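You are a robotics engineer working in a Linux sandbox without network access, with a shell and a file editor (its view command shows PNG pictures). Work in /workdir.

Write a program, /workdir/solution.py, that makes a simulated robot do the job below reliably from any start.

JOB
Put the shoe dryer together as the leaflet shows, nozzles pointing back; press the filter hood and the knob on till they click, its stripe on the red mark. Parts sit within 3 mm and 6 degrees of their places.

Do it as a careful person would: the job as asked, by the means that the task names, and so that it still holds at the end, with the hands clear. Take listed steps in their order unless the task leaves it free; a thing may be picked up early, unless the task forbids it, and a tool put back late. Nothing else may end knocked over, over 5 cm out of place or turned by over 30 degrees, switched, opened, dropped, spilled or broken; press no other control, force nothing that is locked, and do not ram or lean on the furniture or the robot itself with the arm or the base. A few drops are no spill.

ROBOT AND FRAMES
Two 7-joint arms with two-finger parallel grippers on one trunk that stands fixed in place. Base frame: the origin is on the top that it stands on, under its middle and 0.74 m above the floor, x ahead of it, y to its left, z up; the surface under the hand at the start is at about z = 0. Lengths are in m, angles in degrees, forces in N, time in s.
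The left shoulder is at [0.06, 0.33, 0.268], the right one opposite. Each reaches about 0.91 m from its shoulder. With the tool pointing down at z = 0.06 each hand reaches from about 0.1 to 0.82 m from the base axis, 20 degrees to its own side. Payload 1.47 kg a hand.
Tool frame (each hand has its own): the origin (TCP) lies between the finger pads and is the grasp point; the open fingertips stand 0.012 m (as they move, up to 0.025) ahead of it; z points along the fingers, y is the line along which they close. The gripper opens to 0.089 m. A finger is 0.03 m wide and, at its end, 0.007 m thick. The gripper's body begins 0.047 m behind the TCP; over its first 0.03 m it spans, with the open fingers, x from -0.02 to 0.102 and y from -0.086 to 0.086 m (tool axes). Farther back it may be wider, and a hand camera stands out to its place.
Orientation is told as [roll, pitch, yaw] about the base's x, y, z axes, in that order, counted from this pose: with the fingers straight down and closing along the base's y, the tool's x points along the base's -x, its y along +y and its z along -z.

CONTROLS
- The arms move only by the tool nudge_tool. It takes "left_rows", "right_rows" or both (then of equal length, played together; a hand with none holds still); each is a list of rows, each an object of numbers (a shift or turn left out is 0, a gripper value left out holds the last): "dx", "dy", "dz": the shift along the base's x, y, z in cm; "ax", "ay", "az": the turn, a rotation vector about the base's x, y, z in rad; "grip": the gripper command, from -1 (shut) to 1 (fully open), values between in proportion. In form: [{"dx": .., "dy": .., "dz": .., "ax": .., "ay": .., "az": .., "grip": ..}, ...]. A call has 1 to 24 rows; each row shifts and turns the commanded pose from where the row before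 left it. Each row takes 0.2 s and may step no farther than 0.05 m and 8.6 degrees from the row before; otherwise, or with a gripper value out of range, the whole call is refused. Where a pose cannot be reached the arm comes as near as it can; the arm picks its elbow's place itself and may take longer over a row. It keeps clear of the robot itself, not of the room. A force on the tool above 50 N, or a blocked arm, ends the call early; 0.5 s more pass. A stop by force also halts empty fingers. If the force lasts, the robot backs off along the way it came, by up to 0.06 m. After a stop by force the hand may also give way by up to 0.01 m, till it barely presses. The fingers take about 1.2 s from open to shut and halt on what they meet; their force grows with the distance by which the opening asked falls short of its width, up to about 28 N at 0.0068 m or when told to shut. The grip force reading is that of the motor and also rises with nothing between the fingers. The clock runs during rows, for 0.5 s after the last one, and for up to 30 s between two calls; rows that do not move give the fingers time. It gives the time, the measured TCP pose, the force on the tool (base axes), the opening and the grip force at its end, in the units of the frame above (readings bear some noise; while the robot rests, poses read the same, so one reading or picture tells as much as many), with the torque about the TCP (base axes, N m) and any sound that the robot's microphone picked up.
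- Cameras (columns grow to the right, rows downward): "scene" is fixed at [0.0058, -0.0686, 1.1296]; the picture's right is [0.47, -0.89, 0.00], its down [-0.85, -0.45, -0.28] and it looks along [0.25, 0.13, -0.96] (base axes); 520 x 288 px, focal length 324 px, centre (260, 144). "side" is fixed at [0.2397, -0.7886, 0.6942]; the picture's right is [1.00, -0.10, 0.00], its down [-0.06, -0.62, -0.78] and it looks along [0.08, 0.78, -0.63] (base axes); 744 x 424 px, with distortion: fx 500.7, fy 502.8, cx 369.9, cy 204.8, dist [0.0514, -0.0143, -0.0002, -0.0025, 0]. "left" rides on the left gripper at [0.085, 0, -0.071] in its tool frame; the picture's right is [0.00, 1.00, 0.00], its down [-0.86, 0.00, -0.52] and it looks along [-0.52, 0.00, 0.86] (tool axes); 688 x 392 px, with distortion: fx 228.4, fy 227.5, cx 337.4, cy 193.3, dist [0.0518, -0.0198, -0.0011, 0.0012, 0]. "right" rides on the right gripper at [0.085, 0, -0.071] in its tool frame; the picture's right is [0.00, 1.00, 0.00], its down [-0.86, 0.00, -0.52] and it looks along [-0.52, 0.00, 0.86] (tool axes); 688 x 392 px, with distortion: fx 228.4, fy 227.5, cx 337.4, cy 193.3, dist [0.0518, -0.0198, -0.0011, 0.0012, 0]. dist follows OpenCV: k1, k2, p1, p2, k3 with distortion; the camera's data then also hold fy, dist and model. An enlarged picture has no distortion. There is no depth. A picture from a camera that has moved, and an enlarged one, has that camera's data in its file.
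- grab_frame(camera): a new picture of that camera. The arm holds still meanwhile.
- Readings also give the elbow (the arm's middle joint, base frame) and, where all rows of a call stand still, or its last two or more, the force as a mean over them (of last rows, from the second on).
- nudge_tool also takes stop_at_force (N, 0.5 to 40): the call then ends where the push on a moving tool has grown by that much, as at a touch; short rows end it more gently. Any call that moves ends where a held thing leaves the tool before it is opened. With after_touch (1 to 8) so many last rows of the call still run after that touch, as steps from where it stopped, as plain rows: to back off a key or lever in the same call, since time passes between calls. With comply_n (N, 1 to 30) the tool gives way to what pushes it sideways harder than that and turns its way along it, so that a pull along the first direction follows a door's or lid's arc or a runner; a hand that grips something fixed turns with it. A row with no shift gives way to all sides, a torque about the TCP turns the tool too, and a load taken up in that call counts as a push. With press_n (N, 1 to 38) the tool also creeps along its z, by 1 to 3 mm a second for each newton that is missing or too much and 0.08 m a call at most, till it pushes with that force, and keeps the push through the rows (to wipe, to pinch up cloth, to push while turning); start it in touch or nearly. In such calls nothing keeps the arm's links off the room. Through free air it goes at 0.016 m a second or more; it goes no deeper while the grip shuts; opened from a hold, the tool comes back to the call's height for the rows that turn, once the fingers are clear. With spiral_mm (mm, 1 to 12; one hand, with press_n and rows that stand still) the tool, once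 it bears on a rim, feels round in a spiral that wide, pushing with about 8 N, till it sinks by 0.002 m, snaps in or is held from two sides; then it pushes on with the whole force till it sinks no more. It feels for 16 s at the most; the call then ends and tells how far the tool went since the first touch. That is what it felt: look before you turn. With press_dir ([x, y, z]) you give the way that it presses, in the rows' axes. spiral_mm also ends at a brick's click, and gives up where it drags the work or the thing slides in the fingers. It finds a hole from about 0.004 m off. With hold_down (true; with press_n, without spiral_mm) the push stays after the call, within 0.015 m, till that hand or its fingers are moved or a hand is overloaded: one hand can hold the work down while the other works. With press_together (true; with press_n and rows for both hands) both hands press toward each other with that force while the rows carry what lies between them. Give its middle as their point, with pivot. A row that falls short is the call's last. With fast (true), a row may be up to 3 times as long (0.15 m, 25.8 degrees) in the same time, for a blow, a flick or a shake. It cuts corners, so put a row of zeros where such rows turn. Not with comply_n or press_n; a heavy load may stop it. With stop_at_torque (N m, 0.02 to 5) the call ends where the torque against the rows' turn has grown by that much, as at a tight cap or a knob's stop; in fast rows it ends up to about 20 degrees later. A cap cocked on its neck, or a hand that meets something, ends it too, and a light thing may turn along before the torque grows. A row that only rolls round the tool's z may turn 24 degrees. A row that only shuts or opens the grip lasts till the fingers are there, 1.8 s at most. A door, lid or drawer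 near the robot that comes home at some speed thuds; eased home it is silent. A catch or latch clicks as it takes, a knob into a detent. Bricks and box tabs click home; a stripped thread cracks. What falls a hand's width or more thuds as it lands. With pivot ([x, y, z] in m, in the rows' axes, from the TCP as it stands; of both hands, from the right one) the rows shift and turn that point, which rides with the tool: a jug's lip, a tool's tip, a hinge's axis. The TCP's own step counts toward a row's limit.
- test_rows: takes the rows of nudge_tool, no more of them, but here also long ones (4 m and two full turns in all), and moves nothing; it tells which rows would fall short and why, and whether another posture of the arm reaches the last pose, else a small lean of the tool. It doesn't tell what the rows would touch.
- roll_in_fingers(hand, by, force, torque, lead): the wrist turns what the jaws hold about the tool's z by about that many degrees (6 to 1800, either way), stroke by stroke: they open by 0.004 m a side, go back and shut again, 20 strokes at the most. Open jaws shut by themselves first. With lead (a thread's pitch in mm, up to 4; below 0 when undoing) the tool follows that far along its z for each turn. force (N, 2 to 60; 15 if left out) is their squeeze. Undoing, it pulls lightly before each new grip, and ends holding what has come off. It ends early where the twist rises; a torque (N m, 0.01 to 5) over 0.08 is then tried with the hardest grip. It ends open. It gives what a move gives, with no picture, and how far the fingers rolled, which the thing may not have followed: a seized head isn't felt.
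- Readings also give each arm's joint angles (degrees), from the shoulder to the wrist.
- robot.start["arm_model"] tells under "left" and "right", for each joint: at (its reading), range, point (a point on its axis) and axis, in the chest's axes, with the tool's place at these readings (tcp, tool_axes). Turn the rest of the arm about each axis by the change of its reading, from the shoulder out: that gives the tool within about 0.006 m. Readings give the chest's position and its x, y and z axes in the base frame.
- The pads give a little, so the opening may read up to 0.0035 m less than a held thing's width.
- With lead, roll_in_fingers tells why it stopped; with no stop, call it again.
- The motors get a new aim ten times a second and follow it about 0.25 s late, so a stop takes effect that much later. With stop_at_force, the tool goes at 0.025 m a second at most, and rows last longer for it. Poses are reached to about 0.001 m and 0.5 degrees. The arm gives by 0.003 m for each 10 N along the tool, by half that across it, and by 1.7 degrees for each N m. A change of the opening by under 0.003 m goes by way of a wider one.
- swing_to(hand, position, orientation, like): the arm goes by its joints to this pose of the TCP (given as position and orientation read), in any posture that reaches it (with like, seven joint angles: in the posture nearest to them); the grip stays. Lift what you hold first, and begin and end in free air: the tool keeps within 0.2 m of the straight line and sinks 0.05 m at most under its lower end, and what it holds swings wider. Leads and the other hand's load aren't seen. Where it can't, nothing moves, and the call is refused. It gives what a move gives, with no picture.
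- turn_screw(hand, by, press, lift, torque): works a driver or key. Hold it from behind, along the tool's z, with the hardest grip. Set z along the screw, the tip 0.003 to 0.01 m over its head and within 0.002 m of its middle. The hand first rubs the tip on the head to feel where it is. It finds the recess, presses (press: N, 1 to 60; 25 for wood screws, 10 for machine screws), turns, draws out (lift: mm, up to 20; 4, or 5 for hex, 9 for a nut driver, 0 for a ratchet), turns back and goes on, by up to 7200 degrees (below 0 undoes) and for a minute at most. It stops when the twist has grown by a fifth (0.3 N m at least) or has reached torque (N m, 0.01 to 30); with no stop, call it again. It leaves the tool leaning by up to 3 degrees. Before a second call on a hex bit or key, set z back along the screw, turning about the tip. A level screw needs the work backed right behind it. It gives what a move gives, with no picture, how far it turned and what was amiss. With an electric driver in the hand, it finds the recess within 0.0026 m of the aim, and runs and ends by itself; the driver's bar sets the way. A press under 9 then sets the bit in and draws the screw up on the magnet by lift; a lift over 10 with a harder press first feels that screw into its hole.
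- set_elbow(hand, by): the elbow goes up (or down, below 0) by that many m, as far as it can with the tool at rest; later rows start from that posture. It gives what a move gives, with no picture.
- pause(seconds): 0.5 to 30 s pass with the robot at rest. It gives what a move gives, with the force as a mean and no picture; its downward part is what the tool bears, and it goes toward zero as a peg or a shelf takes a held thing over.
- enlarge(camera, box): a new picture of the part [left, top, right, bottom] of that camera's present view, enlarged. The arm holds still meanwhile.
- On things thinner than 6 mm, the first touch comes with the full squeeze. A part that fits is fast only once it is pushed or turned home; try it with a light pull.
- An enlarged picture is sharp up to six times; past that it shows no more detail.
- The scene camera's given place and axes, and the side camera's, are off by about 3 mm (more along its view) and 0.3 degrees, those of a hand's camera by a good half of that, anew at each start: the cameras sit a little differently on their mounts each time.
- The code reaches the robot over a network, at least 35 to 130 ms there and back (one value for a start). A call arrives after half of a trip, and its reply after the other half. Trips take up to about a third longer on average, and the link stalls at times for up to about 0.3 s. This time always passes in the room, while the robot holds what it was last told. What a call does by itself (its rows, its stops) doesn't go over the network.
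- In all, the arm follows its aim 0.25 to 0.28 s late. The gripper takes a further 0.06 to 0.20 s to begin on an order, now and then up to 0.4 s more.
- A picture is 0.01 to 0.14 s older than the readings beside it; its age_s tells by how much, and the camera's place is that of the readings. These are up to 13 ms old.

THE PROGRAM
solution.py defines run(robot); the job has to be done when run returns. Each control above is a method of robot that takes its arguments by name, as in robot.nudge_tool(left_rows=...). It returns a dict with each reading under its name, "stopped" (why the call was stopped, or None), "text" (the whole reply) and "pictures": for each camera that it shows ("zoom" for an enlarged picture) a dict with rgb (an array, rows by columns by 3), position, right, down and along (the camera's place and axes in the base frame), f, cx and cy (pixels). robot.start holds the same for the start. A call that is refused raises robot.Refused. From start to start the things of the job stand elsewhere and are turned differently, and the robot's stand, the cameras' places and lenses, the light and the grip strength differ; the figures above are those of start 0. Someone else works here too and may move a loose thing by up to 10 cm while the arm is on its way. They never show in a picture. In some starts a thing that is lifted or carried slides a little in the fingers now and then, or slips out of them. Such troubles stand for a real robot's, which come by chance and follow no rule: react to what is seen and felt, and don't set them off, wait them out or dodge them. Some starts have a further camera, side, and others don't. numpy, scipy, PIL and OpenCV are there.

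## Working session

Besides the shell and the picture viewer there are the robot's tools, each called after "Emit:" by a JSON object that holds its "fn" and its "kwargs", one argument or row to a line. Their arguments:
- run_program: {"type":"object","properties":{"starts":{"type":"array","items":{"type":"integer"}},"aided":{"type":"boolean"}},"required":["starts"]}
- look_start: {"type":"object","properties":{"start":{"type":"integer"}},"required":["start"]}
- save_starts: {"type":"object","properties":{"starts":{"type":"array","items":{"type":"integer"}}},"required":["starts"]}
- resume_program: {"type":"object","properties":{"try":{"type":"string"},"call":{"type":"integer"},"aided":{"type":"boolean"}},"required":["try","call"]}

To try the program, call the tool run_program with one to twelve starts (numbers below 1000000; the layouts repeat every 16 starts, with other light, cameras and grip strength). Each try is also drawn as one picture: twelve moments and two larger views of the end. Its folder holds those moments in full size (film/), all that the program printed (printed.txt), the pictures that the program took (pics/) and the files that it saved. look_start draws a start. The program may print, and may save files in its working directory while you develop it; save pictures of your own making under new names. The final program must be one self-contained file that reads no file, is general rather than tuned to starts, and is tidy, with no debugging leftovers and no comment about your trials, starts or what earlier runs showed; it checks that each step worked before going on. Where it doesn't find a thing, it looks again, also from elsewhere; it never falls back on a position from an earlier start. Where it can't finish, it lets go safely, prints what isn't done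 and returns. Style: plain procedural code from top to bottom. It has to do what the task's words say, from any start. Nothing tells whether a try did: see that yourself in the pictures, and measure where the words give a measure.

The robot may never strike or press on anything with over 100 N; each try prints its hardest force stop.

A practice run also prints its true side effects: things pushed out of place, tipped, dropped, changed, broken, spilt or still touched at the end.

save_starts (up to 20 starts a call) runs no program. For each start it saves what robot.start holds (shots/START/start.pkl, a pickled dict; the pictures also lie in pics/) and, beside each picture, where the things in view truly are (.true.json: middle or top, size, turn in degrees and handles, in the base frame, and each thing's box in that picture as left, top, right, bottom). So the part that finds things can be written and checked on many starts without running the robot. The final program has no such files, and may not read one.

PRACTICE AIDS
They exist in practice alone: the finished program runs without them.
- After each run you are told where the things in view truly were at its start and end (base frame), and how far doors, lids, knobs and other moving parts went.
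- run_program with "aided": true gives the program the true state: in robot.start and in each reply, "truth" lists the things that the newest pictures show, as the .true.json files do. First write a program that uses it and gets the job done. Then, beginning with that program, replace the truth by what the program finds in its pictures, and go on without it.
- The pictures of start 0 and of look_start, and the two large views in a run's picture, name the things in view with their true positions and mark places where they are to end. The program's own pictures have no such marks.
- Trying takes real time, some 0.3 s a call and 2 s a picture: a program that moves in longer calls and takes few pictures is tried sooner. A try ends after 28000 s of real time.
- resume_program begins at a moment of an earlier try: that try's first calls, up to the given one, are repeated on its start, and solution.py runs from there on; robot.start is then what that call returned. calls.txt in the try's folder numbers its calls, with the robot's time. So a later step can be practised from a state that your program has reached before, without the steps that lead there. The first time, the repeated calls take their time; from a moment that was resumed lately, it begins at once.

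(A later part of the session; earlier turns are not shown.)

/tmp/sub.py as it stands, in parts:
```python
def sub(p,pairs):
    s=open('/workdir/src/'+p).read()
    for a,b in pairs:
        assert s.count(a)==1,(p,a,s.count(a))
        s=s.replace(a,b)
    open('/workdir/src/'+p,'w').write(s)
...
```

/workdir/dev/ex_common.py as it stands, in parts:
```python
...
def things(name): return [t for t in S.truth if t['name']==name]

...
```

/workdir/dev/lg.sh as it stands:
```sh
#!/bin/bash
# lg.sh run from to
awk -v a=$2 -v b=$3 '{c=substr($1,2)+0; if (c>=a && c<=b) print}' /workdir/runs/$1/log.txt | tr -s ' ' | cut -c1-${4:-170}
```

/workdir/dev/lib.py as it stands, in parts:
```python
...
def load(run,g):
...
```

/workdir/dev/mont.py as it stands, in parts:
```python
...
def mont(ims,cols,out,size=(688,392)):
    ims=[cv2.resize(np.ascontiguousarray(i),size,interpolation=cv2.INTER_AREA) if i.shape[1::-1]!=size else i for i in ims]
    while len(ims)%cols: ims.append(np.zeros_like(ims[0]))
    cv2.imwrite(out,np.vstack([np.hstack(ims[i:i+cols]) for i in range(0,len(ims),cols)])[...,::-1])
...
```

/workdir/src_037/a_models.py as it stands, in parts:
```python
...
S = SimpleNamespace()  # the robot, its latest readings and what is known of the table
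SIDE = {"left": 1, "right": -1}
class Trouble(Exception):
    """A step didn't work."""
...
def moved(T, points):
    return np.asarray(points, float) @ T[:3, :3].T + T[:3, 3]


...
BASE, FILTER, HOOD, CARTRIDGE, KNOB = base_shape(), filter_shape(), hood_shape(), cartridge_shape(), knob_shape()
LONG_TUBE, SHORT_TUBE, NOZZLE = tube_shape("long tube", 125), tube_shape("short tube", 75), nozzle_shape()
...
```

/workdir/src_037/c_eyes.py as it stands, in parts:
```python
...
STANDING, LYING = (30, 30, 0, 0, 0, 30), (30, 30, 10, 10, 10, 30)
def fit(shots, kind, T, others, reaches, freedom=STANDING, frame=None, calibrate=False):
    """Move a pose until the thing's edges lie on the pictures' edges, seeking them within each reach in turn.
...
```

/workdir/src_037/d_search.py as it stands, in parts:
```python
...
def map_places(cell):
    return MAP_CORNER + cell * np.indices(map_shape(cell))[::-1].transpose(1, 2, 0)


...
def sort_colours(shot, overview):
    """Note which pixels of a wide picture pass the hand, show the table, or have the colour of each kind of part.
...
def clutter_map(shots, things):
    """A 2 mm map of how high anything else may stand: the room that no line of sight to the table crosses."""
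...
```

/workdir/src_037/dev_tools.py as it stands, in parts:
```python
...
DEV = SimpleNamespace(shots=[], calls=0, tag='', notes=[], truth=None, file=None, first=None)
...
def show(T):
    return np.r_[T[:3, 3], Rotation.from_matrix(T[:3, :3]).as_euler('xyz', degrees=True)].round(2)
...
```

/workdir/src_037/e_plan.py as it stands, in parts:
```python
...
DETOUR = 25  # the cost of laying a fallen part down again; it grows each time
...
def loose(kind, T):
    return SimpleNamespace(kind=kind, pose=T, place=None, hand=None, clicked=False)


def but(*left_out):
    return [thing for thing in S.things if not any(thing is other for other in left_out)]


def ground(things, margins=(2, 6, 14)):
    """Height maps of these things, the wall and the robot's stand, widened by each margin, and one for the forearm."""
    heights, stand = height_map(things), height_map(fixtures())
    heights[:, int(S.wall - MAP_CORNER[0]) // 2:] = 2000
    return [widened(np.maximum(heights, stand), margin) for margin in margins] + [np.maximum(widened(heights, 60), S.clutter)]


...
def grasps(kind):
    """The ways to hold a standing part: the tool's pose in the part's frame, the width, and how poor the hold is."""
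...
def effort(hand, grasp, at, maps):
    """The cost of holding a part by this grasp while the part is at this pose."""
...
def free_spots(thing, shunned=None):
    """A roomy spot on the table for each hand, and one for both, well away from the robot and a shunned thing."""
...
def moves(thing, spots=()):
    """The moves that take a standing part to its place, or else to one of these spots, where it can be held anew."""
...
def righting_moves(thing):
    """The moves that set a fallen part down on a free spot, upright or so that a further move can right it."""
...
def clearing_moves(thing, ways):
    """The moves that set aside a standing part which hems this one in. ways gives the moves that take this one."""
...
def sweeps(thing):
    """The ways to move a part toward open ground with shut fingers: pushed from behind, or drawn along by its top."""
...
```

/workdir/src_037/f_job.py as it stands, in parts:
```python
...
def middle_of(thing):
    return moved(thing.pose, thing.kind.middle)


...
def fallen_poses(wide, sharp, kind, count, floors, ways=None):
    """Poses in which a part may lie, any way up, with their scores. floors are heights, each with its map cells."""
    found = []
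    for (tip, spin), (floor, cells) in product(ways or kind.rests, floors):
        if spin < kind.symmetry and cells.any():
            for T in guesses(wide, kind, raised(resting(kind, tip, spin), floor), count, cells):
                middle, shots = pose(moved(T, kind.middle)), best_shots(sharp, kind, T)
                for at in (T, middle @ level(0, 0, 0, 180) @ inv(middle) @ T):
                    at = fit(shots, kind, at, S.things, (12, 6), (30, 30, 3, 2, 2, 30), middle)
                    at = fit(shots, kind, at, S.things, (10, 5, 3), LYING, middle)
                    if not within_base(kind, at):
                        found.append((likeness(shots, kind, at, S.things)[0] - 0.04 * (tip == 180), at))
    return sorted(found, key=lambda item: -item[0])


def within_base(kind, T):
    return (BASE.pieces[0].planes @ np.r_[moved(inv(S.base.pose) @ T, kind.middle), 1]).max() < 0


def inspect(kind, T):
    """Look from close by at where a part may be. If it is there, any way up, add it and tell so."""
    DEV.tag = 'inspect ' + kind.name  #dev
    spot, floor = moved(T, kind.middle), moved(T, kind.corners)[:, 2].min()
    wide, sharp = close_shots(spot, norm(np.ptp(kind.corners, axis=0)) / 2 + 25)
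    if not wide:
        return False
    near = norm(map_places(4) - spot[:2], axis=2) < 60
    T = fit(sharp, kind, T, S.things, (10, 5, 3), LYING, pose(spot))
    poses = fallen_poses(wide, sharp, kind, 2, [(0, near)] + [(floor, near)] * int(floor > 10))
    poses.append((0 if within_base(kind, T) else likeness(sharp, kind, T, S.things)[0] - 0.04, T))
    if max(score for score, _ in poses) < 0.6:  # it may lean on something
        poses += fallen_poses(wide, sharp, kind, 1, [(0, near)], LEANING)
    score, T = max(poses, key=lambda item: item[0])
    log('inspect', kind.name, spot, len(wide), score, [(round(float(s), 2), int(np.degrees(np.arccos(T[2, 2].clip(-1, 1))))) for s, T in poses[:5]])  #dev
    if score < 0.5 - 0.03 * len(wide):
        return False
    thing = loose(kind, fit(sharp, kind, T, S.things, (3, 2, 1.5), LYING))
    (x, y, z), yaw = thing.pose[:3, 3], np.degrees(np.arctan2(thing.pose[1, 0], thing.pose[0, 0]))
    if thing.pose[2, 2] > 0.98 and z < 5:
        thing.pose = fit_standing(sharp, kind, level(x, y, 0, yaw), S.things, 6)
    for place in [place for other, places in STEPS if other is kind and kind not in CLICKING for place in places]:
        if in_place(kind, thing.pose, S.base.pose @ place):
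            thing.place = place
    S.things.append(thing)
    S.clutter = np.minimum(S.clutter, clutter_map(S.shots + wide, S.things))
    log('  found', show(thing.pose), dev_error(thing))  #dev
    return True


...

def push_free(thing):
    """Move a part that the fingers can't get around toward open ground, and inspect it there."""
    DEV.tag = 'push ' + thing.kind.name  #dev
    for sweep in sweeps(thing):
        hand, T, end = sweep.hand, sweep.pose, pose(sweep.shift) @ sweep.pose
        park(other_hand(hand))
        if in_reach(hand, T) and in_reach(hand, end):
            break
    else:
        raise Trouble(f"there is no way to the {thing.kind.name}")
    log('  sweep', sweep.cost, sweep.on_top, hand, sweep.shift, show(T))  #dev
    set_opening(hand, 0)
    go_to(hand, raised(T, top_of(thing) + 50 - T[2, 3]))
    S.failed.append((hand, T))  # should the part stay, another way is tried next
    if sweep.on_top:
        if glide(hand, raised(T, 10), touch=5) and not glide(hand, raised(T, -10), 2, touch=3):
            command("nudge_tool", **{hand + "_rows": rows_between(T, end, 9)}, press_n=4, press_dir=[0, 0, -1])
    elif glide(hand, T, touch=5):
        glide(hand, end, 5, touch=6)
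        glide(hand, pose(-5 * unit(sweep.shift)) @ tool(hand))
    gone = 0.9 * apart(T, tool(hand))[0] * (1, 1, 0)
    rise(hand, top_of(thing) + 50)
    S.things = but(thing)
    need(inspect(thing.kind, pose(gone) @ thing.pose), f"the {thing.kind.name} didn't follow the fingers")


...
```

```bash
cd /workdir; dev/lg.sh 037_start82 815 826; echo; dev/lg.sh 037_start82 1180 1191; echo; dev/lg.sh 037_start89 749 759; echo; dev/lg.sh 037_start91 1048 1058; echo; dev/lg.sh 037_start51 998 1007; for a in "82 823 826" "82 1187 1191" "89 756 759" "91 1055 1058" "51 1004 1007"; do set -- $a; awk -v a=$2 -v b=$3 '{c=$1+0; if (c>=a && c<=b) print}' runs/037_start$1/calls.txt | cut -c1-260; echo; done
```

```text
[815 1601s] ==== short tube left cost 44.69 lean (0, 60, 4, 0, 20) width 48 final False [298.2 333.3] [300. 412. 0. 0. 0. -60.]
[816 1630s] travel left h 211 stops 1 hit 0 [-67. -56. 9. 164. 34. 88. 57.]
[821 1641s] look -0.13 [-0.4 -0.2] 0.83 346 roomy True E(0 -1 0|55 tilt90)
[824 1646s] nudge_tool left hand out of reach, approached as far as the arm can: row 2 (row 2: the arm would meet the robot's body; short by 0.016 m and 0.0 degrees)
[825 1646s] nudge_tool left hand out of reach, approached as far as the arm can: row 1 (row 1: the arm would meet the robot's body; short by 0.023 m and 0.0 degrees)
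[825 1646s] blocked [-6.6 9. 19.4] [-0.1 -0. 0.2]
[826 1648s] TROUBLE the way to the short tube is blocked

[1180 2382s] ==== short tube left cost 18.82 lean (90, 60, 4, -4, 26) width 34 final False [336. 217.7] [300. 412. 0. 0. 0. 180.]
[1181 2398s] travel left h 218 stops 1 hit 0 [-45. -60. 13. 166. 46. 90. 102.]
[1186 2410s] look -0.31 [-0.2 -0.6] 0.8 375 roomy True E(0 0 0|0 tilt90)
[1187 2410s] nudge_tool left hand out of reach, approached as far as the arm can: row 1 (row 1: the arm would meet the robot's body; short by 0.009 m and 0.0 degrees)
[1188 2411s] nudge_tool left hand out of reach, approached as far as the arm can: row 1 (row 1: the arm would meet the robot's body; short by 0.016 m and 0.0 degrees)
[1189 2412s] nudge_tool left hand out of reach, approached as far as the arm can: row 1 (row 1: the arm would meet the robot's body; short by 0.022 m and 0.0 degrees)
[1190 2413s] nudge_tool left hand out of reach, approached as far as the arm can: row 1 (row 1: the arm would meet the robot's body; short by 0.025 m and 0.0 degrees)
[1190 2413s] blocked [-6.5 23.5 47.2] [0. 0.1 0.2]
[1191 2414s] nudge_tool left hand out of reach, approached as far as the arm can: row 1 (row 1: the arm would meet the robot's body; short by 0.015 m and 0.0 degrees)
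[1191 2414s] TROUBLE the way to the short tube is blocked

[749 1423s] ==== nozzle left cost 74.43 lean (90, 120, 0, 0, 30) width 37.0 final False [302.3 513. ] [335.8 330. 49.6 136. 0. 90. ]
[750 1443s] travel left h 211 stops 1 hit 0 [-69. -60. 14. 167. 37. 65. 147.]
[754 1451s] look 0.33 [0.7 0.2] 0.84 220 roomy True E(1 1 0|1 tilt136)
[755 1452s] nudge_tool left hand out of reach, approached as far as the arm can: row 1 (row 1: the arm would meet the robot's body; short by 0.013 m and 0.0 degrees)
[756 1453s] nudge_tool left hand out of reach, approached as far as the arm can: row 1 (row 1: the arm would meet the robot's body; short by 0.029 m and 0.0 degrees)
[757 1454s] nudge_tool left hand out of reach, approached as far as the arm can: row 1 (row 1: the arm would meet the robot's body; short by 0.021 m and 0.0 degrees)
[758 1454s] nudge_tool left hand out of reach, approached as far as the arm can: row 1 (row 1: the arm would meet the robot's body; short by 0.023 m and 0.0 degrees)
[758 1454s] blocked [-17.5 2. 66.1] [-0.1 -0.1 -0.4]
[759 1455s] nudge_tool left hand out of reach, approached as far as the arm can: row 1 (row 1: the arm would meet the robot's body; short by 0.03 m and 0.0 degrees)
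[759 1455s] TROUBLE the way to the nozzle is blocked

[1048 1923s] ==== nozzle left cost 45.69 lean (0, 60, 8, 0, 16) width 53.0 final False [421.6 339.8] [447.2 456. 0. 0. 0. -90. ]
[1049 1935s] travel left h 191 stops 1 hit 0 [ 4. 11. 4. 109. -11. 88. -24.]
[1054 1946s] look -0.04 [-0.3 0.3] 0.85 472 roomy False E(-1 0 0|-3 tilt89)
[1057 1951s] nudge_tool stopped in row 2 (left hand): touch
[1057 1951s] blocked [ 7.4 -4.9 13.8] [ 0. -0.4 -0.1]
[1058 1952s] TROUBLE the way to the nozzle is blocked

[998 1883s] ==== nozzle left cost 98.98 lean (180, -45, 4, 0, 46) width 53.0 final False [371.3 642.9] [415.9 454.8 21.4 180. -90. 0. ]
[999 1906s] travel left h 388 stops 1 hit 0 [ 6. -28. -17. 127. -53. 81. 90.]
[1004 1924s] look 0.06 [-0.1 -0.5] 0.76 185 roomy False E(0 1 0|-1 tilt89)
[1006 1927s] nudge_tool stopped in row 2 (left hand): touch
[1006 1927s] blocked [ 2.2 -28. 32.3] [ 0.2 0.1 -0. ]
[1007 1928s] TROUBLE the way to the nozzle is blocked
823 1643.8 s nudge_tool
824 1645.6 s nudge_tool
825 1646.4 s nudge_tool
826 1647.8 s nudge_tool

1187 2410.5 s nudge_tool
1188 2411.3 s nudge_tool
1189 2412.1 s nudge_tool
1190 2412.9 s nudge_tool
1191 2413.8 s nudge_tool

756 1452.8 s nudge_tool
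757 1453.6 s nudge_tool
758 1454.5 s nudge_tool
759 1455.3 s nudge_tool

1055 1947.5 s nudge_tool
1056 1948.9 s nudge_tool
1057 1950.9 s nudge_tool
1058 1952.3 s nudge_tool

1004 1924.2 s enlarge
1005 1925.6 s nudge_tool
1006 1927.1 s nudge_tool
1007 1928.5 s nudge_tool
```

```bash
cd /workdir; cat src/b_arm.py; sed -n 293,330p src/f_job.py
```

```text
# ---------------------------------------------------------------- the arms

# Joints 5 and 6 are kept well inside their ranges, so that the wrist never has to flip over.
JOINT_RANGE = np.array([[-175, 175], [-116, 118], [-175, 175], [-3, 181], [-100, 100], [0, 178], [-175, 175]])
UPPER_ARM, FOREARM, WRIST = np.array([52.5, 0, 293]), np.array([-77.6, 0, 342.5]), np.array([-76, 0, 246.8])
TRAVEL_HEIGHT = 420


def shoulder(hand):
    return np.array([60, 330 * SIDE[hand], 268])


def command(name, **arguments):
    reply = getattr(S.robot, name)(**arguments)
    if "left_position" in reply:
        S.readings = reply
    for sound in re.findall(r"\b(snap|click|pop)\b", " ".join(re.findall("heard:.*", reply["text"]))):
        S.clicked = sound != "pop"
    dev_call(name, arguments, reply)  #dev
    return reply


def tool(hand):
    lean = Rotation.from_euler("xyz", S.readings[hand + "_orientation"], degrees=True).as_matrix()
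    return pose(1000 * np.array(S.readings[hand + "_position"]), lean @ pointing_down(0))


def opening(hand):
    return 1000 * S.readings[hand + "_opening"]


def joints(hand):
    return np.array(S.readings[hand + "_joint angles"], float)


def arm_at(hand, angles):
    """The elbow, the wrist and the tool's pose at these joint angles."""
    q = np.array(angles)
    q[::2] *= -SIDE[hand]
    upper = turn("z", q[0]) @ turn("y", q[1]) @ turn("z", q[2])
    fore = upper @ turn("y", q[3])
    last = fore @ turn("z", q[4]) @ turn("y", q[5])
    elbow, wrist, tcp = shoulder(hand) + np.cumsum([upper @ UPPER_ARM, fore @ FOREARM, last @ WRIST], 0)
    return elbow, wrist, pose(tcp, last @ turn("z", q[6] - 180))


def postures(hand, T):
    """The joint angles that reach a pose, and how awkward each set is, the easiest first."""
    q7 = np.arange(-174.0, 175, 3)
    wrist = T[:3, :3] @ turn("z", 180 - q7)
    reach = T[:3, 3] - wrist @ WRIST - shoulder(hand)
    bend = ((reach ** 2).sum(1) - UPPER_ARM @ UPPER_ARM - FOREARM @ FOREARM) / (2 * norm(UPPER_ARM) * norm(FOREARM))
    q4 = np.degrees(np.arccos(bend.clip(-1, 1)) + np.arctan2(*UPPER_ARM[::2]) - np.arctan2(*FOREARM[::2]))
    in_fore, in_wrist = turn("y", -q4) @ UPPER_ARM + FOREARM, np.einsum("nji,nj->ni", wrist, reach)
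    slope = in_fore[:, 2] / np.hypot(in_wrist[:, 0], in_wrist[:, 2])
    q6 = np.degrees(-np.arccos(slope.clip(-1, 1)) - np.arctan2(in_wrist[:, 0], in_wrist[:, 2]))
    across = np.einsum("nij,nj->ni", turn("y", q6), in_wrist)
    q5 = np.degrees(np.arctan2(0, in_fore[:, 0]) - np.arctan2(across[:, 1], across[:, 0]))
    upper = wrist @ turn("y", -q6) @ turn("z", -q5) @ turn("y", -q4)
    q1, q2, q3 = np.degrees([np.arctan2(upper[:, 1, 2], upper[:, 0, 2]), np.arccos(upper[:, 2, 2].clip(-1, 1)),
                             np.arctan2(upper[:, 2, 1], -upper[:, 2, 0])])
    q = np.r_[np.c_[q1, q2, q3, q4, q5, q6, q7], np.c_[q1 + 180, -q2, q3 + 180, q4, q5, q6, q7]]
    q[:, ::2] = (180 - SIDE[hand] * q[:, ::2]) % 360 - 180
    q[:, 5] = (q[:, 5] + 135) % 360 - 135
    room = np.minimum(q - JOINT_RANGE[:, 0], JOINT_RANGE[:, 1] - q).min(1)
    cost = ((q[:, [2, 4]] / 70) ** 2).sum(1) + (np.maximum(0, 15 - room) / 8) ** 2 + (q[:, 0] / 200) ** 2
    cost[(room < 2) | np.tile((abs(bend) > 0.97) | (abs(slope) > 1), 2)] = np.inf
    order = np.argsort(cost)[:np.isfinite(cost).sum()]
    return q[order], cost[order]


def nearest_posture(hand, T, like):
    q, cost = postures(hand, T)
    return q[np.argmin(norm(q - like, axis=1) / 30 + cost)] if len(q) else None


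def rows_between(A, B, step, angle=6):
    """Rows that lead straight from one pose to another, in steps of at most this length and angle."""
    shift, spin = apart(A, B)
    count = int(max(norm(shift) / step, norm(spin) / angle)) + 1
    values = np.r_[shift / 10, np.radians(spin)] / count
    return [dict(zip(("dx", "dy", "dz", "ax", "ay", "az"), values.tolist()))] * count


def in_reach(hand, T):
    """Whether the robot says that the arm, in the posture planned for it, can go down to this pose from above."""
    above = nearest_posture(hand, raised(T, 120), postures(hand, T)[0][0])
    way = [tool(hand)] + [arm_at(hand, q)[2] for q in np.linspace(joints(hand), above, 9)[1:]]
    way += [raised(T, by) for by in (90, 60, 30, 0)]
    rows = [rows_between(A, B, 5000, 360)[0] for A, B in zip(way, way[1:])]
    short = re.search(r"fall short: row (?:\d+, )*(\d+)", command("test_rows", **{hand + "_rows": rows})["text"])
    return not short or int(short[1]) <= len(rows) - 4


def glide(hand, T, step=30, touch=None):
    """Move straight to a pose and come to rest. Tells whether nothing stopped the hand."""
    rows = rows_between(tool(hand), T, step) + [{"dz": 0}] * 3
    guard = {"stop_at_force": touch} if touch else {}
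    for first in range(0, len(rows), 24):
        if command("nudge_tool", **{hand + "_rows": rows[first:first + 24]}, **guard)["stopped"]:
            return False
    return True


def swing(hand, T, like=None):
    """Go to a pose by the joints, in a posture like this one or else in any. Tells whether the hand got there."""
    lean = Rotation.from_matrix(T[:3, :3] @ pointing_down(0).T).as_euler("xyz", degrees=True)
    posture = {} if like is None else {"like": like.tolist()}
    try:
        reply = command("swing_to", hand=hand, position=(T[:3, 3] / 1000).tolist(), orientation=lean.tolist(), **posture)
    except S.robot.Refused as refusal:
        log("swing refused", *(() if like is None else (dev_sag(hand, like), joints(hand).round(), like.round())))  #dev
        return False
    command("pause", seconds=0.6)
    return not reply["stopped"] and norm(apart(tool(hand), T)[0]) < 10


def creep(hand, T, like):
    """Swing in short pieces, for where the robot finds no way for the whole."""
    log("creep", joints(hand).round(), like.round())  #dev
    way = np.linspace(joints(hand), like, int(abs(like - joints(hand)).max() / 25) + 2)[1:-1]
    return all(swing(hand, arm_at(hand, q)[2], q) for q in way) and swing(hand, T, like)


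def set_opening(hand, width):
    grip = float(np.clip(2 * width / FULL_OPENING - 1, -1, 1))
    command("nudge_tool", **{hand + "_rows": [{"grip": grip}] + [{"dz": 0}] * 3})


def rise(hand, height):
    """Go straight up to this height, unless the hand is there already."""
    here = tool(hand)
    return here[2, 3] > height - 5 or glide(hand, raised(here, height - here[2, 3]))


def parking(hand):
    return pose((280, 450 * SIDE[hand], TRAVEL_HEIGHT), pointing_down(180))


    """See how a part sits in the fingers: it may have slid or tipped between the pads."""
    hand, kind = thing.hand, thing.kind
    still_held(thing)
    shots, others, pads = [take_shot(hand, surroundings(thing.pose, kind, 14))], but(thing), between_pads(hand)
    options = [(likeness(shots, kind, thing.pose, others)[0], thing.pose)]
    drops = np.arange(0, max(top_of(thing) - pads[2, 3] + 14, 10), 4)
    caution = 1.8 if thing.grasp.run_up else 1  # a part held any way up shows fewer edges that tell
    for tips, freedom, doubt in (((0,), (0.4, 0, 4, 0, 0.6, 0), 0.05), ((0, -9, 9, -18, 18), (2, 0.3, 3, 0, 5, 1), 0.11)):
        for drop, tip in product(drops, tips):
            T = pads @ twist((0, 0, drop, 0, tip, 0)) @ inv(pads) @ thing.pose
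            T = fit(shots, kind, T, others, (5, 2.5, 1.5, 1), freedom, pads)
            oddness = caution * doubt + (drop + abs(tip)) / 500 + max(0, (T - thing.pose)[2, 3]) / 80
            options.append((likeness(shots, kind, T, others)[0] - oddness, T))
    old = thing.pose  #dev
    thing.pose = max(options, key=lambda option: option[0])[1]
    thing.held = inv(tool(hand)) @ thing.pose
    log('held', options[0][0], max(o[0] for o in options[1:1 + len(drops)]), max(o[0] for o in options[1 + len(drops):]), 'SLID' if old is not thing.pose else '', show(inv(pads) @ thing.pose @ inv(old) @ pads) if old is not thing.pose else '', opening(hand), dev_error(thing))  #dev


def gap_above(thing, goal):
    still_held(thing)
    return thing.pose[2, 3] - goal[2, 3]


def lower(thing, goal, entry):
    """Let a held part down into its place until it bears. Tells how far above the place that is."""
    hand, T = thing.hand, goal @ inv(thing.held)
    if glide(hand, raised(T, entry + 12), touch=6) and glide(hand, raised(T, entry + 4), touch=6):
        if glide(hand, raised(T, max(entry - 5, 2)), 2, touch=6):
            glide(hand, raised(T, -6), 2, touch=5)
    log('  lowered', *dev_state(hand, T))  #dev
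    return gap_above(thing, goal)


def let_go(thing):
    hand, thing.hand = thing.hand, None
    set_opening(hand, min(max(opening(hand), thing.grasp.width) + SLACK, FULL_OPENING))
    log('  open', S.readings[hand + '_contact_force'])  #dev
```

```bash
cd /workdir; cp -r src src_038pre; cd dev; cat > /tmp/e1.py <<'P'
from sub import *
sub('f_job.py',[
("""def within_base(kind, T):
    return (BASE.pieces[0].planes @ np.r_[moved(inv(S.base.pose) @ T, kind.middle), 1]).max() < 0
""","""def is_taken(kind, T):
    \"\"\"Whether a part at this pose would lie inside the base, or be one that has been found already.\"\"\"
    middle = moved(T, kind.middle)
    known = any(thing.kind is kind and norm(middle_of(thing) - middle) < 20 for thing in S.things)
    return known or (BASE.pieces[0].planes @ np.r_[moved(inv(S.base.pose), middle), 1]).max() < 0
"""),
("if not within_base(kind, at):","if not is_taken(kind, at):"),
("0 if within_base(kind, T) else","0 if is_taken(kind, T) else")])
P
cat sub.py; PYTHONPATH=. python /tmp/e1.py; grep -n "within_base\|is_taken" ../src/*.py; cat lib.py | head -60; cat t_seek.py | head -40; cat t_sweep.py | head -30
```

```text
def sub(p,pairs):
    s=open('/workdir/src/'+p).read()
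    for a,b in pairs:
        assert s.count(a)==1,(p,a,s.count(a))
        s=s.replace(a,b)
    open('/workdir/src/'+p,'w').write(s)
def between(p,a,b,new):
    s=open('/workdir/src/'+p).read()
    i=s.index(a); j=s.index(b,i) if b else len(s)
    open('/workdir/src/'+p,'w').write(s[:i]+new+s[j:])
../src/f_job.py:85:                    if not is_taken(kind, at):
../src/f_job.py:90:def is_taken(kind, T):
../src/f_job.py:107:    poses.append((0 if is_taken(kind, T) else likeness(sharp, kind, T, S.things)[0] - 0.04, T))
import sys,pickle,re,time,glob
sys.path.insert(0,'/workdir/dev')
from mont import mont
import numpy as np, cv2
from types import SimpleNamespace
ALL=('a_models.py','b_arm.py','c_eyes.py','d_search.py','e_plan.py','f_job.py')
def source(*files):
    return ''.join(open('/workdir/src/'+f).read() for f in (files or ALL)+('dev_tools.py',))
def load(run,g):
    d=pickle.load(open(glob.glob(f'/workdir/runs/{run}')[0]+'/shots.pkl','rb'))
    d['shots']=[SimpleNamespace(**s) for s in d['shots']]
    K={k.name:k for k in (g[n] for n in 'BASE FILTER HOOD CARTRIDGE KNOB LONG_TUBE SHORT_TUBE NOZZLE'.split())}
    for s in d['shots']:
        if hasattr(s,'jpg'): s.rgb=np.ascontiguousarray(cv2.imdecode(s.jpg,1)[...,::-1])
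        s.smooth={}; s.fingers=g['finger_pieces'](s.opening)
        s.things=[SimpleNamespace(**{**t,'kind':K[t['kind']]}) for t in getattr(s,'things',[])]
    S=g['S']; S.mount=d.get('mount')
    if d.get('error') and S.mount: S.mount={h:S.mount[h]@d['error'][h] for h in S.mount}
    S.wall=d.get('wall'); S.failed=[]; S.refuted=[]; S.tint={}
    if d.get('clutter') is not None: S.clutter=d['clutter'].astype(np.float32)
    return d
def gam(im,g=0.7):
    return (255*(im/255.)**g).astype(np.uint8)
def true_things(truth,g):
    K={'shoe dryer base':'BASE','short air tube':'SHORT_TUBE','long air tube':'LONG_TUBE','shoe nozzle':'NOZZLE','air filter':'FILTER','scent cartridge':'CARTRIDGE','filter hood':'HOOD','timer knob':'KNOB'}
    out=[]
    for t in truth:
        if t['name'] in K:
            k=g[K[t['name']]]; c=np.array(t['centre'])*1000
            out.append((k,g['level'](c[0],c[1],round(t['foot_top_z'][0]*1000),t['yaw'])@g['level'](0,-21 if k is g['NOZZLE'] else 0)))
    return out
def err(kind,T,TT,g):
    best=None
    for k,U in TT:
        if k is kind:
            d,w=g['apart'](U,T); a=(w[2]+kind.symmetry/2)%kind.symmetry-kind.symmetry/2
            e=(round(float(np.hypot(*d[:2])),1),round(float(a),1))
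            if best is None or e[0]<best[0]: best=e
    return best
def overlay(s,items,g,gamma=0.7,step=1):
    im=gam(s.rgb,gamma).copy()
    for kind,T,others,col in items:
        e=g['seen_edges'](s,kind,T,others)
        for p in e.pixels[::step]: cv2.circle(im,(int(round(p[0]*16)),int(round(p[1]*16))),12,col,-1,cv2.LINE_AA,4)
    cv2.putText(im,f'{s.call} {s.tag}',(5,15),0,0.5,(255,255,0),1)
    return im
def true_pose(s,thing,g):
    """truth for an upright thing"""
    ts=[t for t in (s.truth or []) if t['name']==g['NAMES'][thing.kind.name]]
    if not ts: return None,None
    m=g['moved'](thing.pose,thing.kind.middle)
    t=min(ts,key=lambda t:np.linalg.norm(1000*np.array(t['centre'])-m)); c=1000*np.array(t['centre'])
    sym=thing.kind.symmetry; y0=g['show'](thing.pose)[5]; yaw=y0+(t['yaw']-y0+sym/2)%sym-sym/2
    T=g['level'](c[0],c[1],c[2]-t['size'][2]*500,yaw)@g['level'](0,-21 if thing.kind.name=='nozzle' else 0)
    return T,t
from lib import *
exec(source())
def log(*a): pass
d=load('026_start47',globals())
sv=[s for s in d['shots'] if s.tag=='survey']; print([s.call for s in sv])
shots=[sort_colours(s,True) for s in sv if 440<s.call<495]
old=[sort_colours(s,True) for s in sv if s.call<60]
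S.things=next(s for s in d['shots'] if s.call>495).things; S.base=S.things[0]
deck, cells = height_map([S.base])[::2, ::2] > 0, open_cells(but(S.base))
t0=time.time()
poses = fallen_poses(shots, shots, LONG_TUBE, 5, [(0, cells & ~deck), (DECK + 10, cells & deck)])
print(time.time()-t0,[(round(float(s),2),*moved(T,LONG_TUBE.middle).round().astype(int).tolist()) for s,T in poses[:25]])
for spin in (0,90):
  for yaw in (92,272):
    T=level(671,-107,0,yaw)@resting(LONG_TUBE,90,spin); sh=best_shots(shots,LONG_TUBE,T); T=fit(sh,LONG_TUBE,T,S.things,(6,3),(30,30,3,2,2,30),pose(moved(T,LONG_TUBE.middle)))
    print(spin,yaw,likeness(sh,LONG_TUBE,T,S.things),moved(T,LONG_TUBE.middle))
ims=[gam(s.rgb) for s in shots[-2:]]+[np.dstack([np.uint8(255*s.hues['long tube'])]*3) for s in shots[-2:]]
mont(ims,2,'/workdir/pics/m.png')
ch=changes(shots,old,but(S.base)); print(len(ch))
poses = fallen_poses(ch, shots, LONG_TUBE, 3, [(0, cells & ~deck), (DECK + 10, cells & deck)])
print(time.time()-t0,[(round(float(s),2),*moved(T,LONG_TUBE.middle).round().astype(int).tolist()) for s,T in poses[:25]])
ims=[np.dstack([np.uint8(255*s.hues[k]) for k in ('long tube','nozzle','filter')]) for s in ch[::2]]
mont(ims,2,'/workdir/pics/m.png',(516,294))
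from t_right3 import *
def at_call(run,call):
    d=pickle.load(open(f'/workdir/runs/{run}/shots.pkl','rb'))
    sh=next(s for s in d['shots'] if s['call']>call)
    S.things=[loose(KINDS[t['kind']],t['pose']) for t in sh['things']]; S.base=S.things[0]
    for t,u in zip(S.things,sh['things']): t.place=u['place']
    S.clutter=d['clutter'].astype(np.float32); S.wall=d['wall']; S.failed=[]; S.detour=DETOUR
def P(x): return pose(x[:3],Rotation.from_euler('xyz',x[3:],degrees=True).as_matrix())
if __name__=='__main__':
  for call,kind,x in [(1365,NOZZLE,[459.1,-81.3,51.3,138.6,0,-1.5]),(2400,NOZZLE,[455,-133,65.2,159.1,0,-1.5]),(365,CARTRIDGE,[458.3,-252.2,13.1,89.8,-0.1,-154.9])]:
    at_call('023_start46',call); t=loose(kind,P(x)); S.things=[o for o in S.things if norm(middle_of(o)-middle_of(t))>45]+[t]
    for n in range(3):
        ms=[m for m in righting_moves(t) if m.cost<110]
        if ms: print('  ',story(t)); break
        t0=time.time(); sw=sweeps(t); print(kind.name,middle_of(t).round(),len(sw),'%ds'%(time.time()-t0),[(round(w.cost),w.on_top,w.hand,show(w.pose).round(),w.shift.round()) for w in sw[:2]])
        if not sw: break
        t.pose=pose(sw[0].shift*0.9)@t.pose
```

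```bash
cd /workdir/dev; cat t_right3.py | head -40; cat > t_dup.py <<'P'
from t_right3 import *
d=load('037_start82',globals()); S.detour=DETOUR
sh=[s for s in d['shots'] if s.tag=='inspect nozzle' and 1607<s.call<1630]
print([(s.call,s.rgb.shape) for s in sh])
S.things=sh[0].things; S.base=S.things[0]
for t in S.things: print(t.kind.name, show(t.pose), t.place is not None)
wide=[sort_colours(s,False) for s in sh[::2]]; sharp=sh[1::2]
spot=np.array([389.8,-269,21.1]); near=norm(map_places(4)-spot[:2],axis=2)<60
poses=fallen_poses(wide,sharp,NOZZLE,2,[(0,near)])
for s,T in poses[:4]: print(round(s,2),show(T),moved(T,NOZZLE.middle))
mont([gam(s.rgb) for s in sharp],3,'/workdir/pics/m.png',(516,400))
t=loose(NOZZLE,fit(sharp,NOZZLE,poses[0][1],S.things,(3,2,1.5),LYING)); S.things.append(t)
sv=[sort_colours(s,True) for s in d['shots'] if s.tag=='survey' and 1556<s.call<1608]
S.clutter=clutter_map(sv+wide,S.things)
t0=time.time(); ms=righting_moves(t); print('right',[round(m.cost) for m in sorted(ms,key=lambda m:m.cost)[:5]],time.time()-t0)
ms=clearing_moves(t,righting_moves); print('clear',[(round(m.cost),m.hand,show(m.to)) for m in sorted(ms,key=lambda m:m.cost)[:5]],time.time()-t0)
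P
python t_dup.py 2>&1 | tail -40
```

```text
from t_cost import *
def story(t):
    out=[]
    for n in range(4):
        t0=time.time(); ms=sorted(righting_moves(t),key=lambda m:m.cost)
        if not ms: out.append('NONE %ds'%(time.time()-t0)); break
        m=ms[0]; tl=lambda T:int(round(np.degrees(np.arccos(np.clip(T[2,2],-1,1)))))
        out.append('%s%.0f %s lean %d>%d tilt>%d %ds'%(m.hand[0],m.cost,str(m.grasp.lean).replace(' ',''),180-tl(t.pose@m.grasp.pose),180-tl(m.to@m.grasp.pose),tl(m.to),time.time()-t0))
        t.pose=m.to
        if m.to[2,2]>0.99: break
    return ' | '.join(out)
if __name__=='__main__':
    setup('022_start41'); base=S.base
    for name,tip,spin in [('knob',90,8),('knob',180,0),('cartridge',90,14),('cartridge',180,0),('nozzle',136,0),('nozzle',159,0),('nozzle',90,90),('nozzle',-60,0),('nozzle',30,0),('filter',180,0),('filter',90,0),('filter hood',180,0),('filter hood',90,90),('short tube',90,0),('long tube',90,90),('short tube',180,0)][int(sys.argv[1])::2]:
        k=KINDS[name]; t=loose(k,level(400,320,0,-50)@resting(k,tip,spin)); S.things=[base,t]
        print(name,tip,spin,story(t),flush=True)
[(1611, (389, 688, 3)), (1612, (389, 688, 3)), (1618, (389, 688, 3)), (1619, (389, 688, 3)), (1625, (389, 688, 3)), (1626, (389, 688, 3))]
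base [349.4  -5.2   0.    0.    0.  -89.9] False
filter hood [307.2  82.7  56.    0.    0.   90.1] True
cartridge [307.4 -17.3  56.    0.    0.    0.1] True
filter [307.2  82.7  56.    0.    0.  -89.9] True
long tube [389.4 -44.1  56.    0.    0.   90.1] True
long tube [389.3  33.9  56.    0.    0.   90.1] True
knob [ 307.5 -100.3   56.     0.     0.   -89.9] True
nozzle [ 389.6 -122.2  131.     0.     0.   -89.9] True
short tube [ 389.6 -122.2   56.     0.     0.   -89.9] True
short tube [389.1 111.8  56.    0.    0.   90.1] True
nozzle [398.4 335.2  -0.    0.    0.  -49.8] False
nozzle [ 408.2 -299.5   -0.     0.     0.    55.5] False
Traceback (most recent call last):
  File "/workdir/dev/t_dup.py", line 7, in <module>
    wide=[sort_colours(s,False) for s in sh[::2]]; sharp=sh[1::2]
          ~~~~~~~~~~~~^^^^^^^^^
  File "<string>", line 653, in sort_colours
KeyError: 'right'
```

```bash
cd /workdir/dev; python - <<'P'
s=open('t_dup.py').read()
l="sv=[sort_colours(s,True) for s in d['shots'] if s.tag=='survey' and 1556<s.call<1608]\n"
s=s.replace(l,'').replace("wide=[sort",l+"wide=[sort")
open('t_dup.py','w').write(s)
P
python t_dup.py 2>&1 | tail -n +14
```

```text
0.87 [ 427.  -241.1   19.    81.9   86.1  -88.9] [ 388.8 -268.2   20.8]
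0.41 [ 404.  -223.7   19.9  137.   -86.   -35.9] [ 391.7 -269.    18.8]
0.34 [ 377.2 -310.5   27.1 -177.3  -83.2   96.7] [ 390.9 -265.9   22. ]
0.33 [ 417.4 -235.4   41.8  135.4   26.9  -37.4] [ 384.9 -266.4   28.1]
right [] 3.19081449508667
clear [] 8.491756439208984
```

View /workdir/pics/m.png

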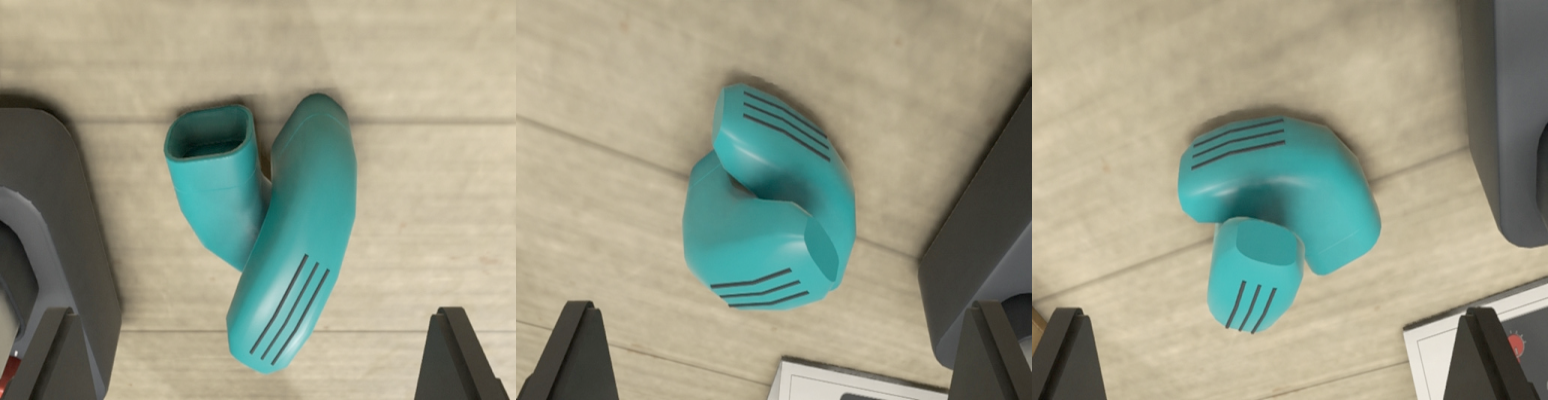

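```bash
cd /workdir/dev; cat >> t_dup.py <<'P'
sw=sweeps(t); print('sweeps',len(sw),[(round(w.cost),w.on_top,w.hand,show(w.pose).round(),w.shift.round()) for w in sw[:3]],time.time()-t0)
o=S.things[-2]; print(show(o.pose))
ms=moves(o,free_spots(o,t)); print('aside',[(round(m.cost),m.hand,m.grasp.lean,m.grasp.width) for m in ms[:4]])
maps=ground(but(o)); print(sorted([(round(float(effort(h,g,o.pose,maps)),1),h,g.lean,g.width) for g in grasps(NOZZLE) for h in SIDE])[:4])
sw=sweeps(o); print('sweeps standing',len(sw),[(round(w.cost),w.on_top,w.hand,show(w.pose).round(),w.shift.round()) for w in sw[:3]],time.time()-t0)
print(NOZZLE.grips)
P
python t_dup.py 2>&1 | tail -n +18
```

```text
right [] 3.299013614654541
clear [] 8.496578216552734
sweeps 0 [] 25.081048727035522
[ 408.2 -299.5   -0.     0.     0.    55.5]
aside []
[(inf, 'left', -45, 40), (inf, 'left', -45, 40), (inf, 'left', -30, 40), (inf, 'left', -30, 40)]
sweeps standing 868 [(97, True, 'right', array([ 363., -268.,  108., -180.,    0., -150.]), array([121., -70.,   0.])), (97, True, 'right', array([ 363., -268.,  108., -180.,    0., -120.]), array([121., -70.,   0.])), (97, True, 'right', array([ 363., -268.,  108.,  180.,    0.,  -90.]), array([121., -70.,   0.]))] 42.10087990760803
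[(90, 40, 2, 22, 0), (90, 40, 4, 30, 1)]
```

```bash
cd /workdir; cat src/dev_tools.py | cut -c1-220; cat b.sh; tail -3 solution.py
```

```text
import pickle, time, warnings
warnings.filterwarnings('ignore', 'Gimbal')
np.set_printoptions(precision=1, suppress=True, linewidth=220)
DEV = SimpleNamespace(shots=[], calls=0, tag='', notes=[], truth=None, file=None, first=None)
def log(*a):
    if not hasattr(S, 'robot'): return
    if DEV.file is None: DEV.file = open('log.txt', 'w', buffering=1)
    a = [round(float(v), 2) if isinstance(v, (float, np.floating)) else v for v in a]
    print('[%d %.0fs]' % (DEV.calls, S.readings['t']), *a, file=DEV.file)
def dev_call(name, arguments, reply):
    DEV.calls += 1
    if DEV.calls > LIMIT: raise DevStop()
    if reply.get('truth'):
        DEV.truth = reply['truth']; DEV.notes.append((DEV.calls, DEV.tag, DEV.truth))
    extra = [l for l in reply['text'].split('\n') if not any(l.startswith(k) for k in ('t:', 'left_', 'right_', 'chest', 'head', 'left joints', 'right joints', 'stops so far'))]
    text = ' | '.join(extra).replace("the force on the tool changed by as much as was asked; the commanded pose now lies on the row's line, as far along as the tool got", 'touch')
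    if name not in ('enlarge', 'test_rows') and (extra or reply['stopped']): log('  ', name, text[:260])
def dev_shot(shot):
    shot.tag = DEV.tag; shot.call = DEV.calls; shot.index = len(DEV.shots); shot.truth = DEV.truth
    keep = {k: v for k, v in vars(shot).items() if k not in ('smooth', 'fingers', 'rgb')}
    keep['jpg'] = cv2.imencode('.jpg', shot.rgb[..., ::-1], [cv2.IMWRITE_JPEG_QUALITY, 97, cv2.IMWRITE_JPEG_SAMPLING_FACTOR, cv2.IMWRITE_JPEG_SAMPLING_FACTOR_444])[1]
    keep['things'] = [dict(kind=t.kind.name, pose=t.pose, place=t.place, held=getattr(t, "held", None), hand=t.hand) for t in getattr(S, 'things', [])]
    DEV.shots.append(keep)
def dev_save():
    pickle.dump(dict(shots=DEV.shots, notes=DEV.notes, truth=S.robot.start.get('truth'), mount=getattr(S, 'mount', None), wall=getattr(S, 'wall', None),
                     clutter=S.clutter.astype(np.int16) if hasattr(S, 'clutter') else None), open('shots.pkl', 'wb'))
def show(T):
    return np.r_[T[:3, 3], Rotation.from_matrix(T[:3, :3]).as_euler('xyz', degrees=True)].round(2)
NAMES = {'base': 'shoe dryer base', 'short tube': 'short air tube', 'long tube': 'long air tube', 'nozzle': 'shoe nozzle', 'filter': 'air filter', 'cartridge': 'scent cartridge', 'filter hood': 'filter hood', 'knob': 'ti
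def dev_error(thing, T=None):
    if not DEV.truth: return ''
    T = thing.pose if T is None else T
    pts = moved(T, thing.kind.corners); m = moved(T, thing.kind.middle)
    ts = [t for t in (DEV.truth['things'] if isinstance(DEV.truth, dict) else DEV.truth) if t['name'] == NAMES[thing.kind.name]]
    if not ts: return 'E?'
    t = min(ts, key=lambda t: norm(1000 * np.array(t['centre']) - m)); sym = thing.kind.symmetry
    return 'E(%d %d %d|%d%s)' % (*(m - 1000 * np.array(t['centre'])).round(), round((show(T)[5] - t['yaw'] + sym / 2) % sym - sym / 2), ' tilt%d' % t['tilt'] if t['tilt'] else '')
def dev_state(hand, T):
    d, w = apart(T, tool(hand))
    return 'off', d.round(1), 'F', S.readings[hand + '_contact_force'], S.readings[hand + '_torque'], round(opening(hand), 1)
def dev_sag(hand, q):
    P = np.array([arm_at(hand, x)[2][:3, 3] for x in np.linspace(joints(hand), q, 20)]); d = P[-1] - P[0]
    t = ((P - P[0]) @ d / (d @ d + 1e-9)).clip(0, 1)
    return 'sag %d dev %d' % (min(P[0, 2], P[-1, 2]) - P[:, 2].min(), norm(P - P[0] - t[:, None] * d, axis=1).max())
def dev_final():
    if S.robot.start.get('truth') is None or not hasattr(S, 'base'): return
    command('grab_frame', camera='scene')

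SLIP, NOCLICK, PUSH = 0.0, False, False
def dev_noclick(thing, place, goal):
    if not NOCLICK or thing.kind not in CLICKING: return False
    T = goal @ inv(thing.held); glide(thing.hand, raised(T, thing.kind.entry + 8), touch=6); glide(thing.hand, raised(T, 4), 2, touch=3)
    thing.place, thing.pose = place, goal; let_go(thing); thing.clicked = S.clicked; log('NOCLICK', S.clicked, dev_error(thing)); return True
def dev_push(thing):
    if not PUSH or getattr(DEV, 'pushed', 0) >= getattr(DEV, 'slips', 0): return False
    DEV.pushed = DEV.slips
    if not sweeps(thing): log('no sweep'); return False
    log('FORCED PUSH', thing.kind.name, middle_of(thing)); push_free(thing); return True
def dev_slip(thing):
    """open the fingers on the way to the base"""
    if not hasattr(DEV, 'rng'): DEV.rng = np.random.default_rng(int(S.robot.start['pictures']['scene']['rgb'].sum())); DEV.slips = 0
    p = SLIP * (1 if thing.kind in (NOZZLE, LONG_TUBE, SHORT_TUBE, CARTRIDGE) else 0.7)
    if DEV.rng.random() > p or DEV.slips >= 3: return
    DEV.slips += 1; hand = thing.hand
    to = (S.base.pose[:3, 3] - thing.pose[:3, 3]) * (1, 1, 0)
    d = unit(to) * 3.0; n = int(np.clip(norm(to) * DEV.rng.uniform(0.0, 0.75) / 30, 1, 8))
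    T = tool(hand); pts = np.r_[hand_points(opening(hand), opening(hand) + 20)[::3], moved(thing.held, thing.kind.points[::5])]
    hm = np.maximum(ground(but(thing), (24,))[0], S.clutter)
    up = max(max(depths_in(hm, moved(T, pts) + d * 10 * i).max() for i in range(n + 3)) + 35, DEV.rng.uniform(40, 90))
    if up > 200: return
    glide(hand, raised(T, up)); row = dict(dx=float(d[0]), dy=float(d[1]))
    command('nudge_tool', **{hand + '_rows': [row] * (n - 1) + [dict(row, grip=float(min(1, 2 * (opening(hand) + 20) / FULL_OPENING - 1)))] + [row] * 1})
    rise(hand, tool(hand)[2, 3] + 30); set_opening(hand, 0); log('INJECTED SLIP', thing.kind.name, up, n); still_held(thing)
LIMIT, PRELOAD = 2600, None
class DevStop(BaseException): pass
def dev_preload():
    if not PRELOAD: return
    kinds = {k.name: k for k in [BASE] + [k for k, _ in PARTS]}
    S.things = [loose(kinds[n], np.array(T)) for n, T, p in PRELOAD['things']]; S.base = S.things[0]
    for t, (n, T, p) in zip(S.things, PRELOAD['things']):
        t.place = None if p is None else np.array(p); t.clicked = p is not None and t.kind in CLICKING
    S.mount = {h: np.array(m) for h, m in PRELOAD['mount'].items()}; S.uncalibrated = []
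    S.first_shots = [SimpleNamespace(hand=h, tool=np.array(T), f=f, centre=np.array(c), rgb=np.ascontiguousarray(cv2.imdecode(np.frombuffer(__import__('base64').b64decode(j), np.uint8), 1)[..., ::-1])) for h, T, f, c, j 
dev_run = run
def run(robot):
    if PRELOAD:
        robot.start['pictures'] = {c: robot.grab_frame(camera=c)['pictures'][c] for c in ('left', 'right', 'scene')}
    try:
        dev_run(robot); dev_final()
    except DevStop:
        print('stopped by the dev limit')
    finally:
        dev_save()
#!/bin/bash
cd /workdir; ./build.sh a_models.py b_arm.py c_eyes.py d_search.py e_plan.py f_job.py; python -m pyflakes solution.py 2>/dev/null | head
        dev_save()

SLIP, NOCLICK, PUSH, LIMIT = 0.2, False, False, 1900
```

```bash
cd /workdir/dev; grep -l PRELOAD *.py *.sh ../*.sh 2>/dev/null; cat $(grep -l PRELOAD *.py | head -1); cat > /tmp/e2.py <<'P'
from sub import *
sub('f_job.py',[
('''def push_free(thing):
    """Move a part that the fingers can't get around toward open ground, and inspect it there."""
    DEV.tag = 'push ' + thing.kind.name  #dev
    for sweep in sweeps(thing):
''','''def push_free(stuck):
    """Move a part that the fingers can't get around, or else a loose one beside it, toward open ground. Inspect it there."""
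    DEV.tag = 'push ' + stuck.kind.name  #dev
    beside = [thing for thing in but(stuck, S.base) if thing.place is None and norm(middle_of(thing) - middle_of(stuck)) < 90]
    for thing, sweep in ((thing, sweep) for thing in [stuck] + beside for sweep in sweeps(thing)):
'''),
('raise Trouble(f"there is no way to the {thing.kind.name}")','raise Trouble(f"there is no way to the {stuck.kind.name}")')])
P
PYTHONPATH=. python /tmp/e2.py; sed -n 1650,1662p ../runs/037_start82/calls.txt
```

```text
pre.py
import sys,pickle
run,call,limit=sys.argv[1],int(sys.argv[2]),int(sys.argv[3])
d=pickle.load(open(f'/workdir/runs/{run}/shots.pkl','rb'))
sh=next(s for s in d['shots'] if s['call']>call)
P=dict(things=[(t['kind'],t['pose'].tolist(),None if t['place'] is None else t['place'].tolist()) for t in sh['things']],mount={h:m.tolist() for h,m in d['mount'].items()})
import base64,cv2
P['first']=[(s['hand'],s['tool'].tolist(),float(s['f']),s['centre'].tolist(),base64.b64encode(cv2.imencode('.jpg',cv2.imdecode(s['jpg'],1),[cv2.IMWRITE_JPEG_QUALITY,88])[1]).decode()) for s in d['shots'][:12] if s['tag']=='survey']
open('/workdir/solution.py','a').write(f'\nLIMIT, PRELOAD = {limit}, {P!r}\n')
print(sh['call'],sh['tag'],[(t['kind'],t['place'] is not None) for t in sh['things']])
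1650 3383.9 s nudge_tool
1651 3385.5 s nudge_tool
1652 3387.7 s nudge_tool
1653 3390.0 s nudge_tool
1654 3390.1 s enlarge
1655 3394.3 s nudge_tool
1656 3396.1 s nudge_tool
1657 3396.2 s enlarge
1658 3396.3 s enlarge
1659 3428.0 s nudge_tool
1660 3431.3 s swing_to
1661 3432.5 s pause
1662 3434.5 s nudge_tool
```

```bash
cd /workdir; ./b.sh; python dev/pre.py 037_start82 1659 900
```

```text
ok 0.37
1665 survey [('base', False), ('filter hood', True), ('cartridge', True), ('filter', True), ('long tube', True), ('long tube', True), ('knob', True), ('nozzle', True), ('short tube', True), ('short tube', True), ('nozzle', True), ('nozzle', False), ('nozzle', False)]
```

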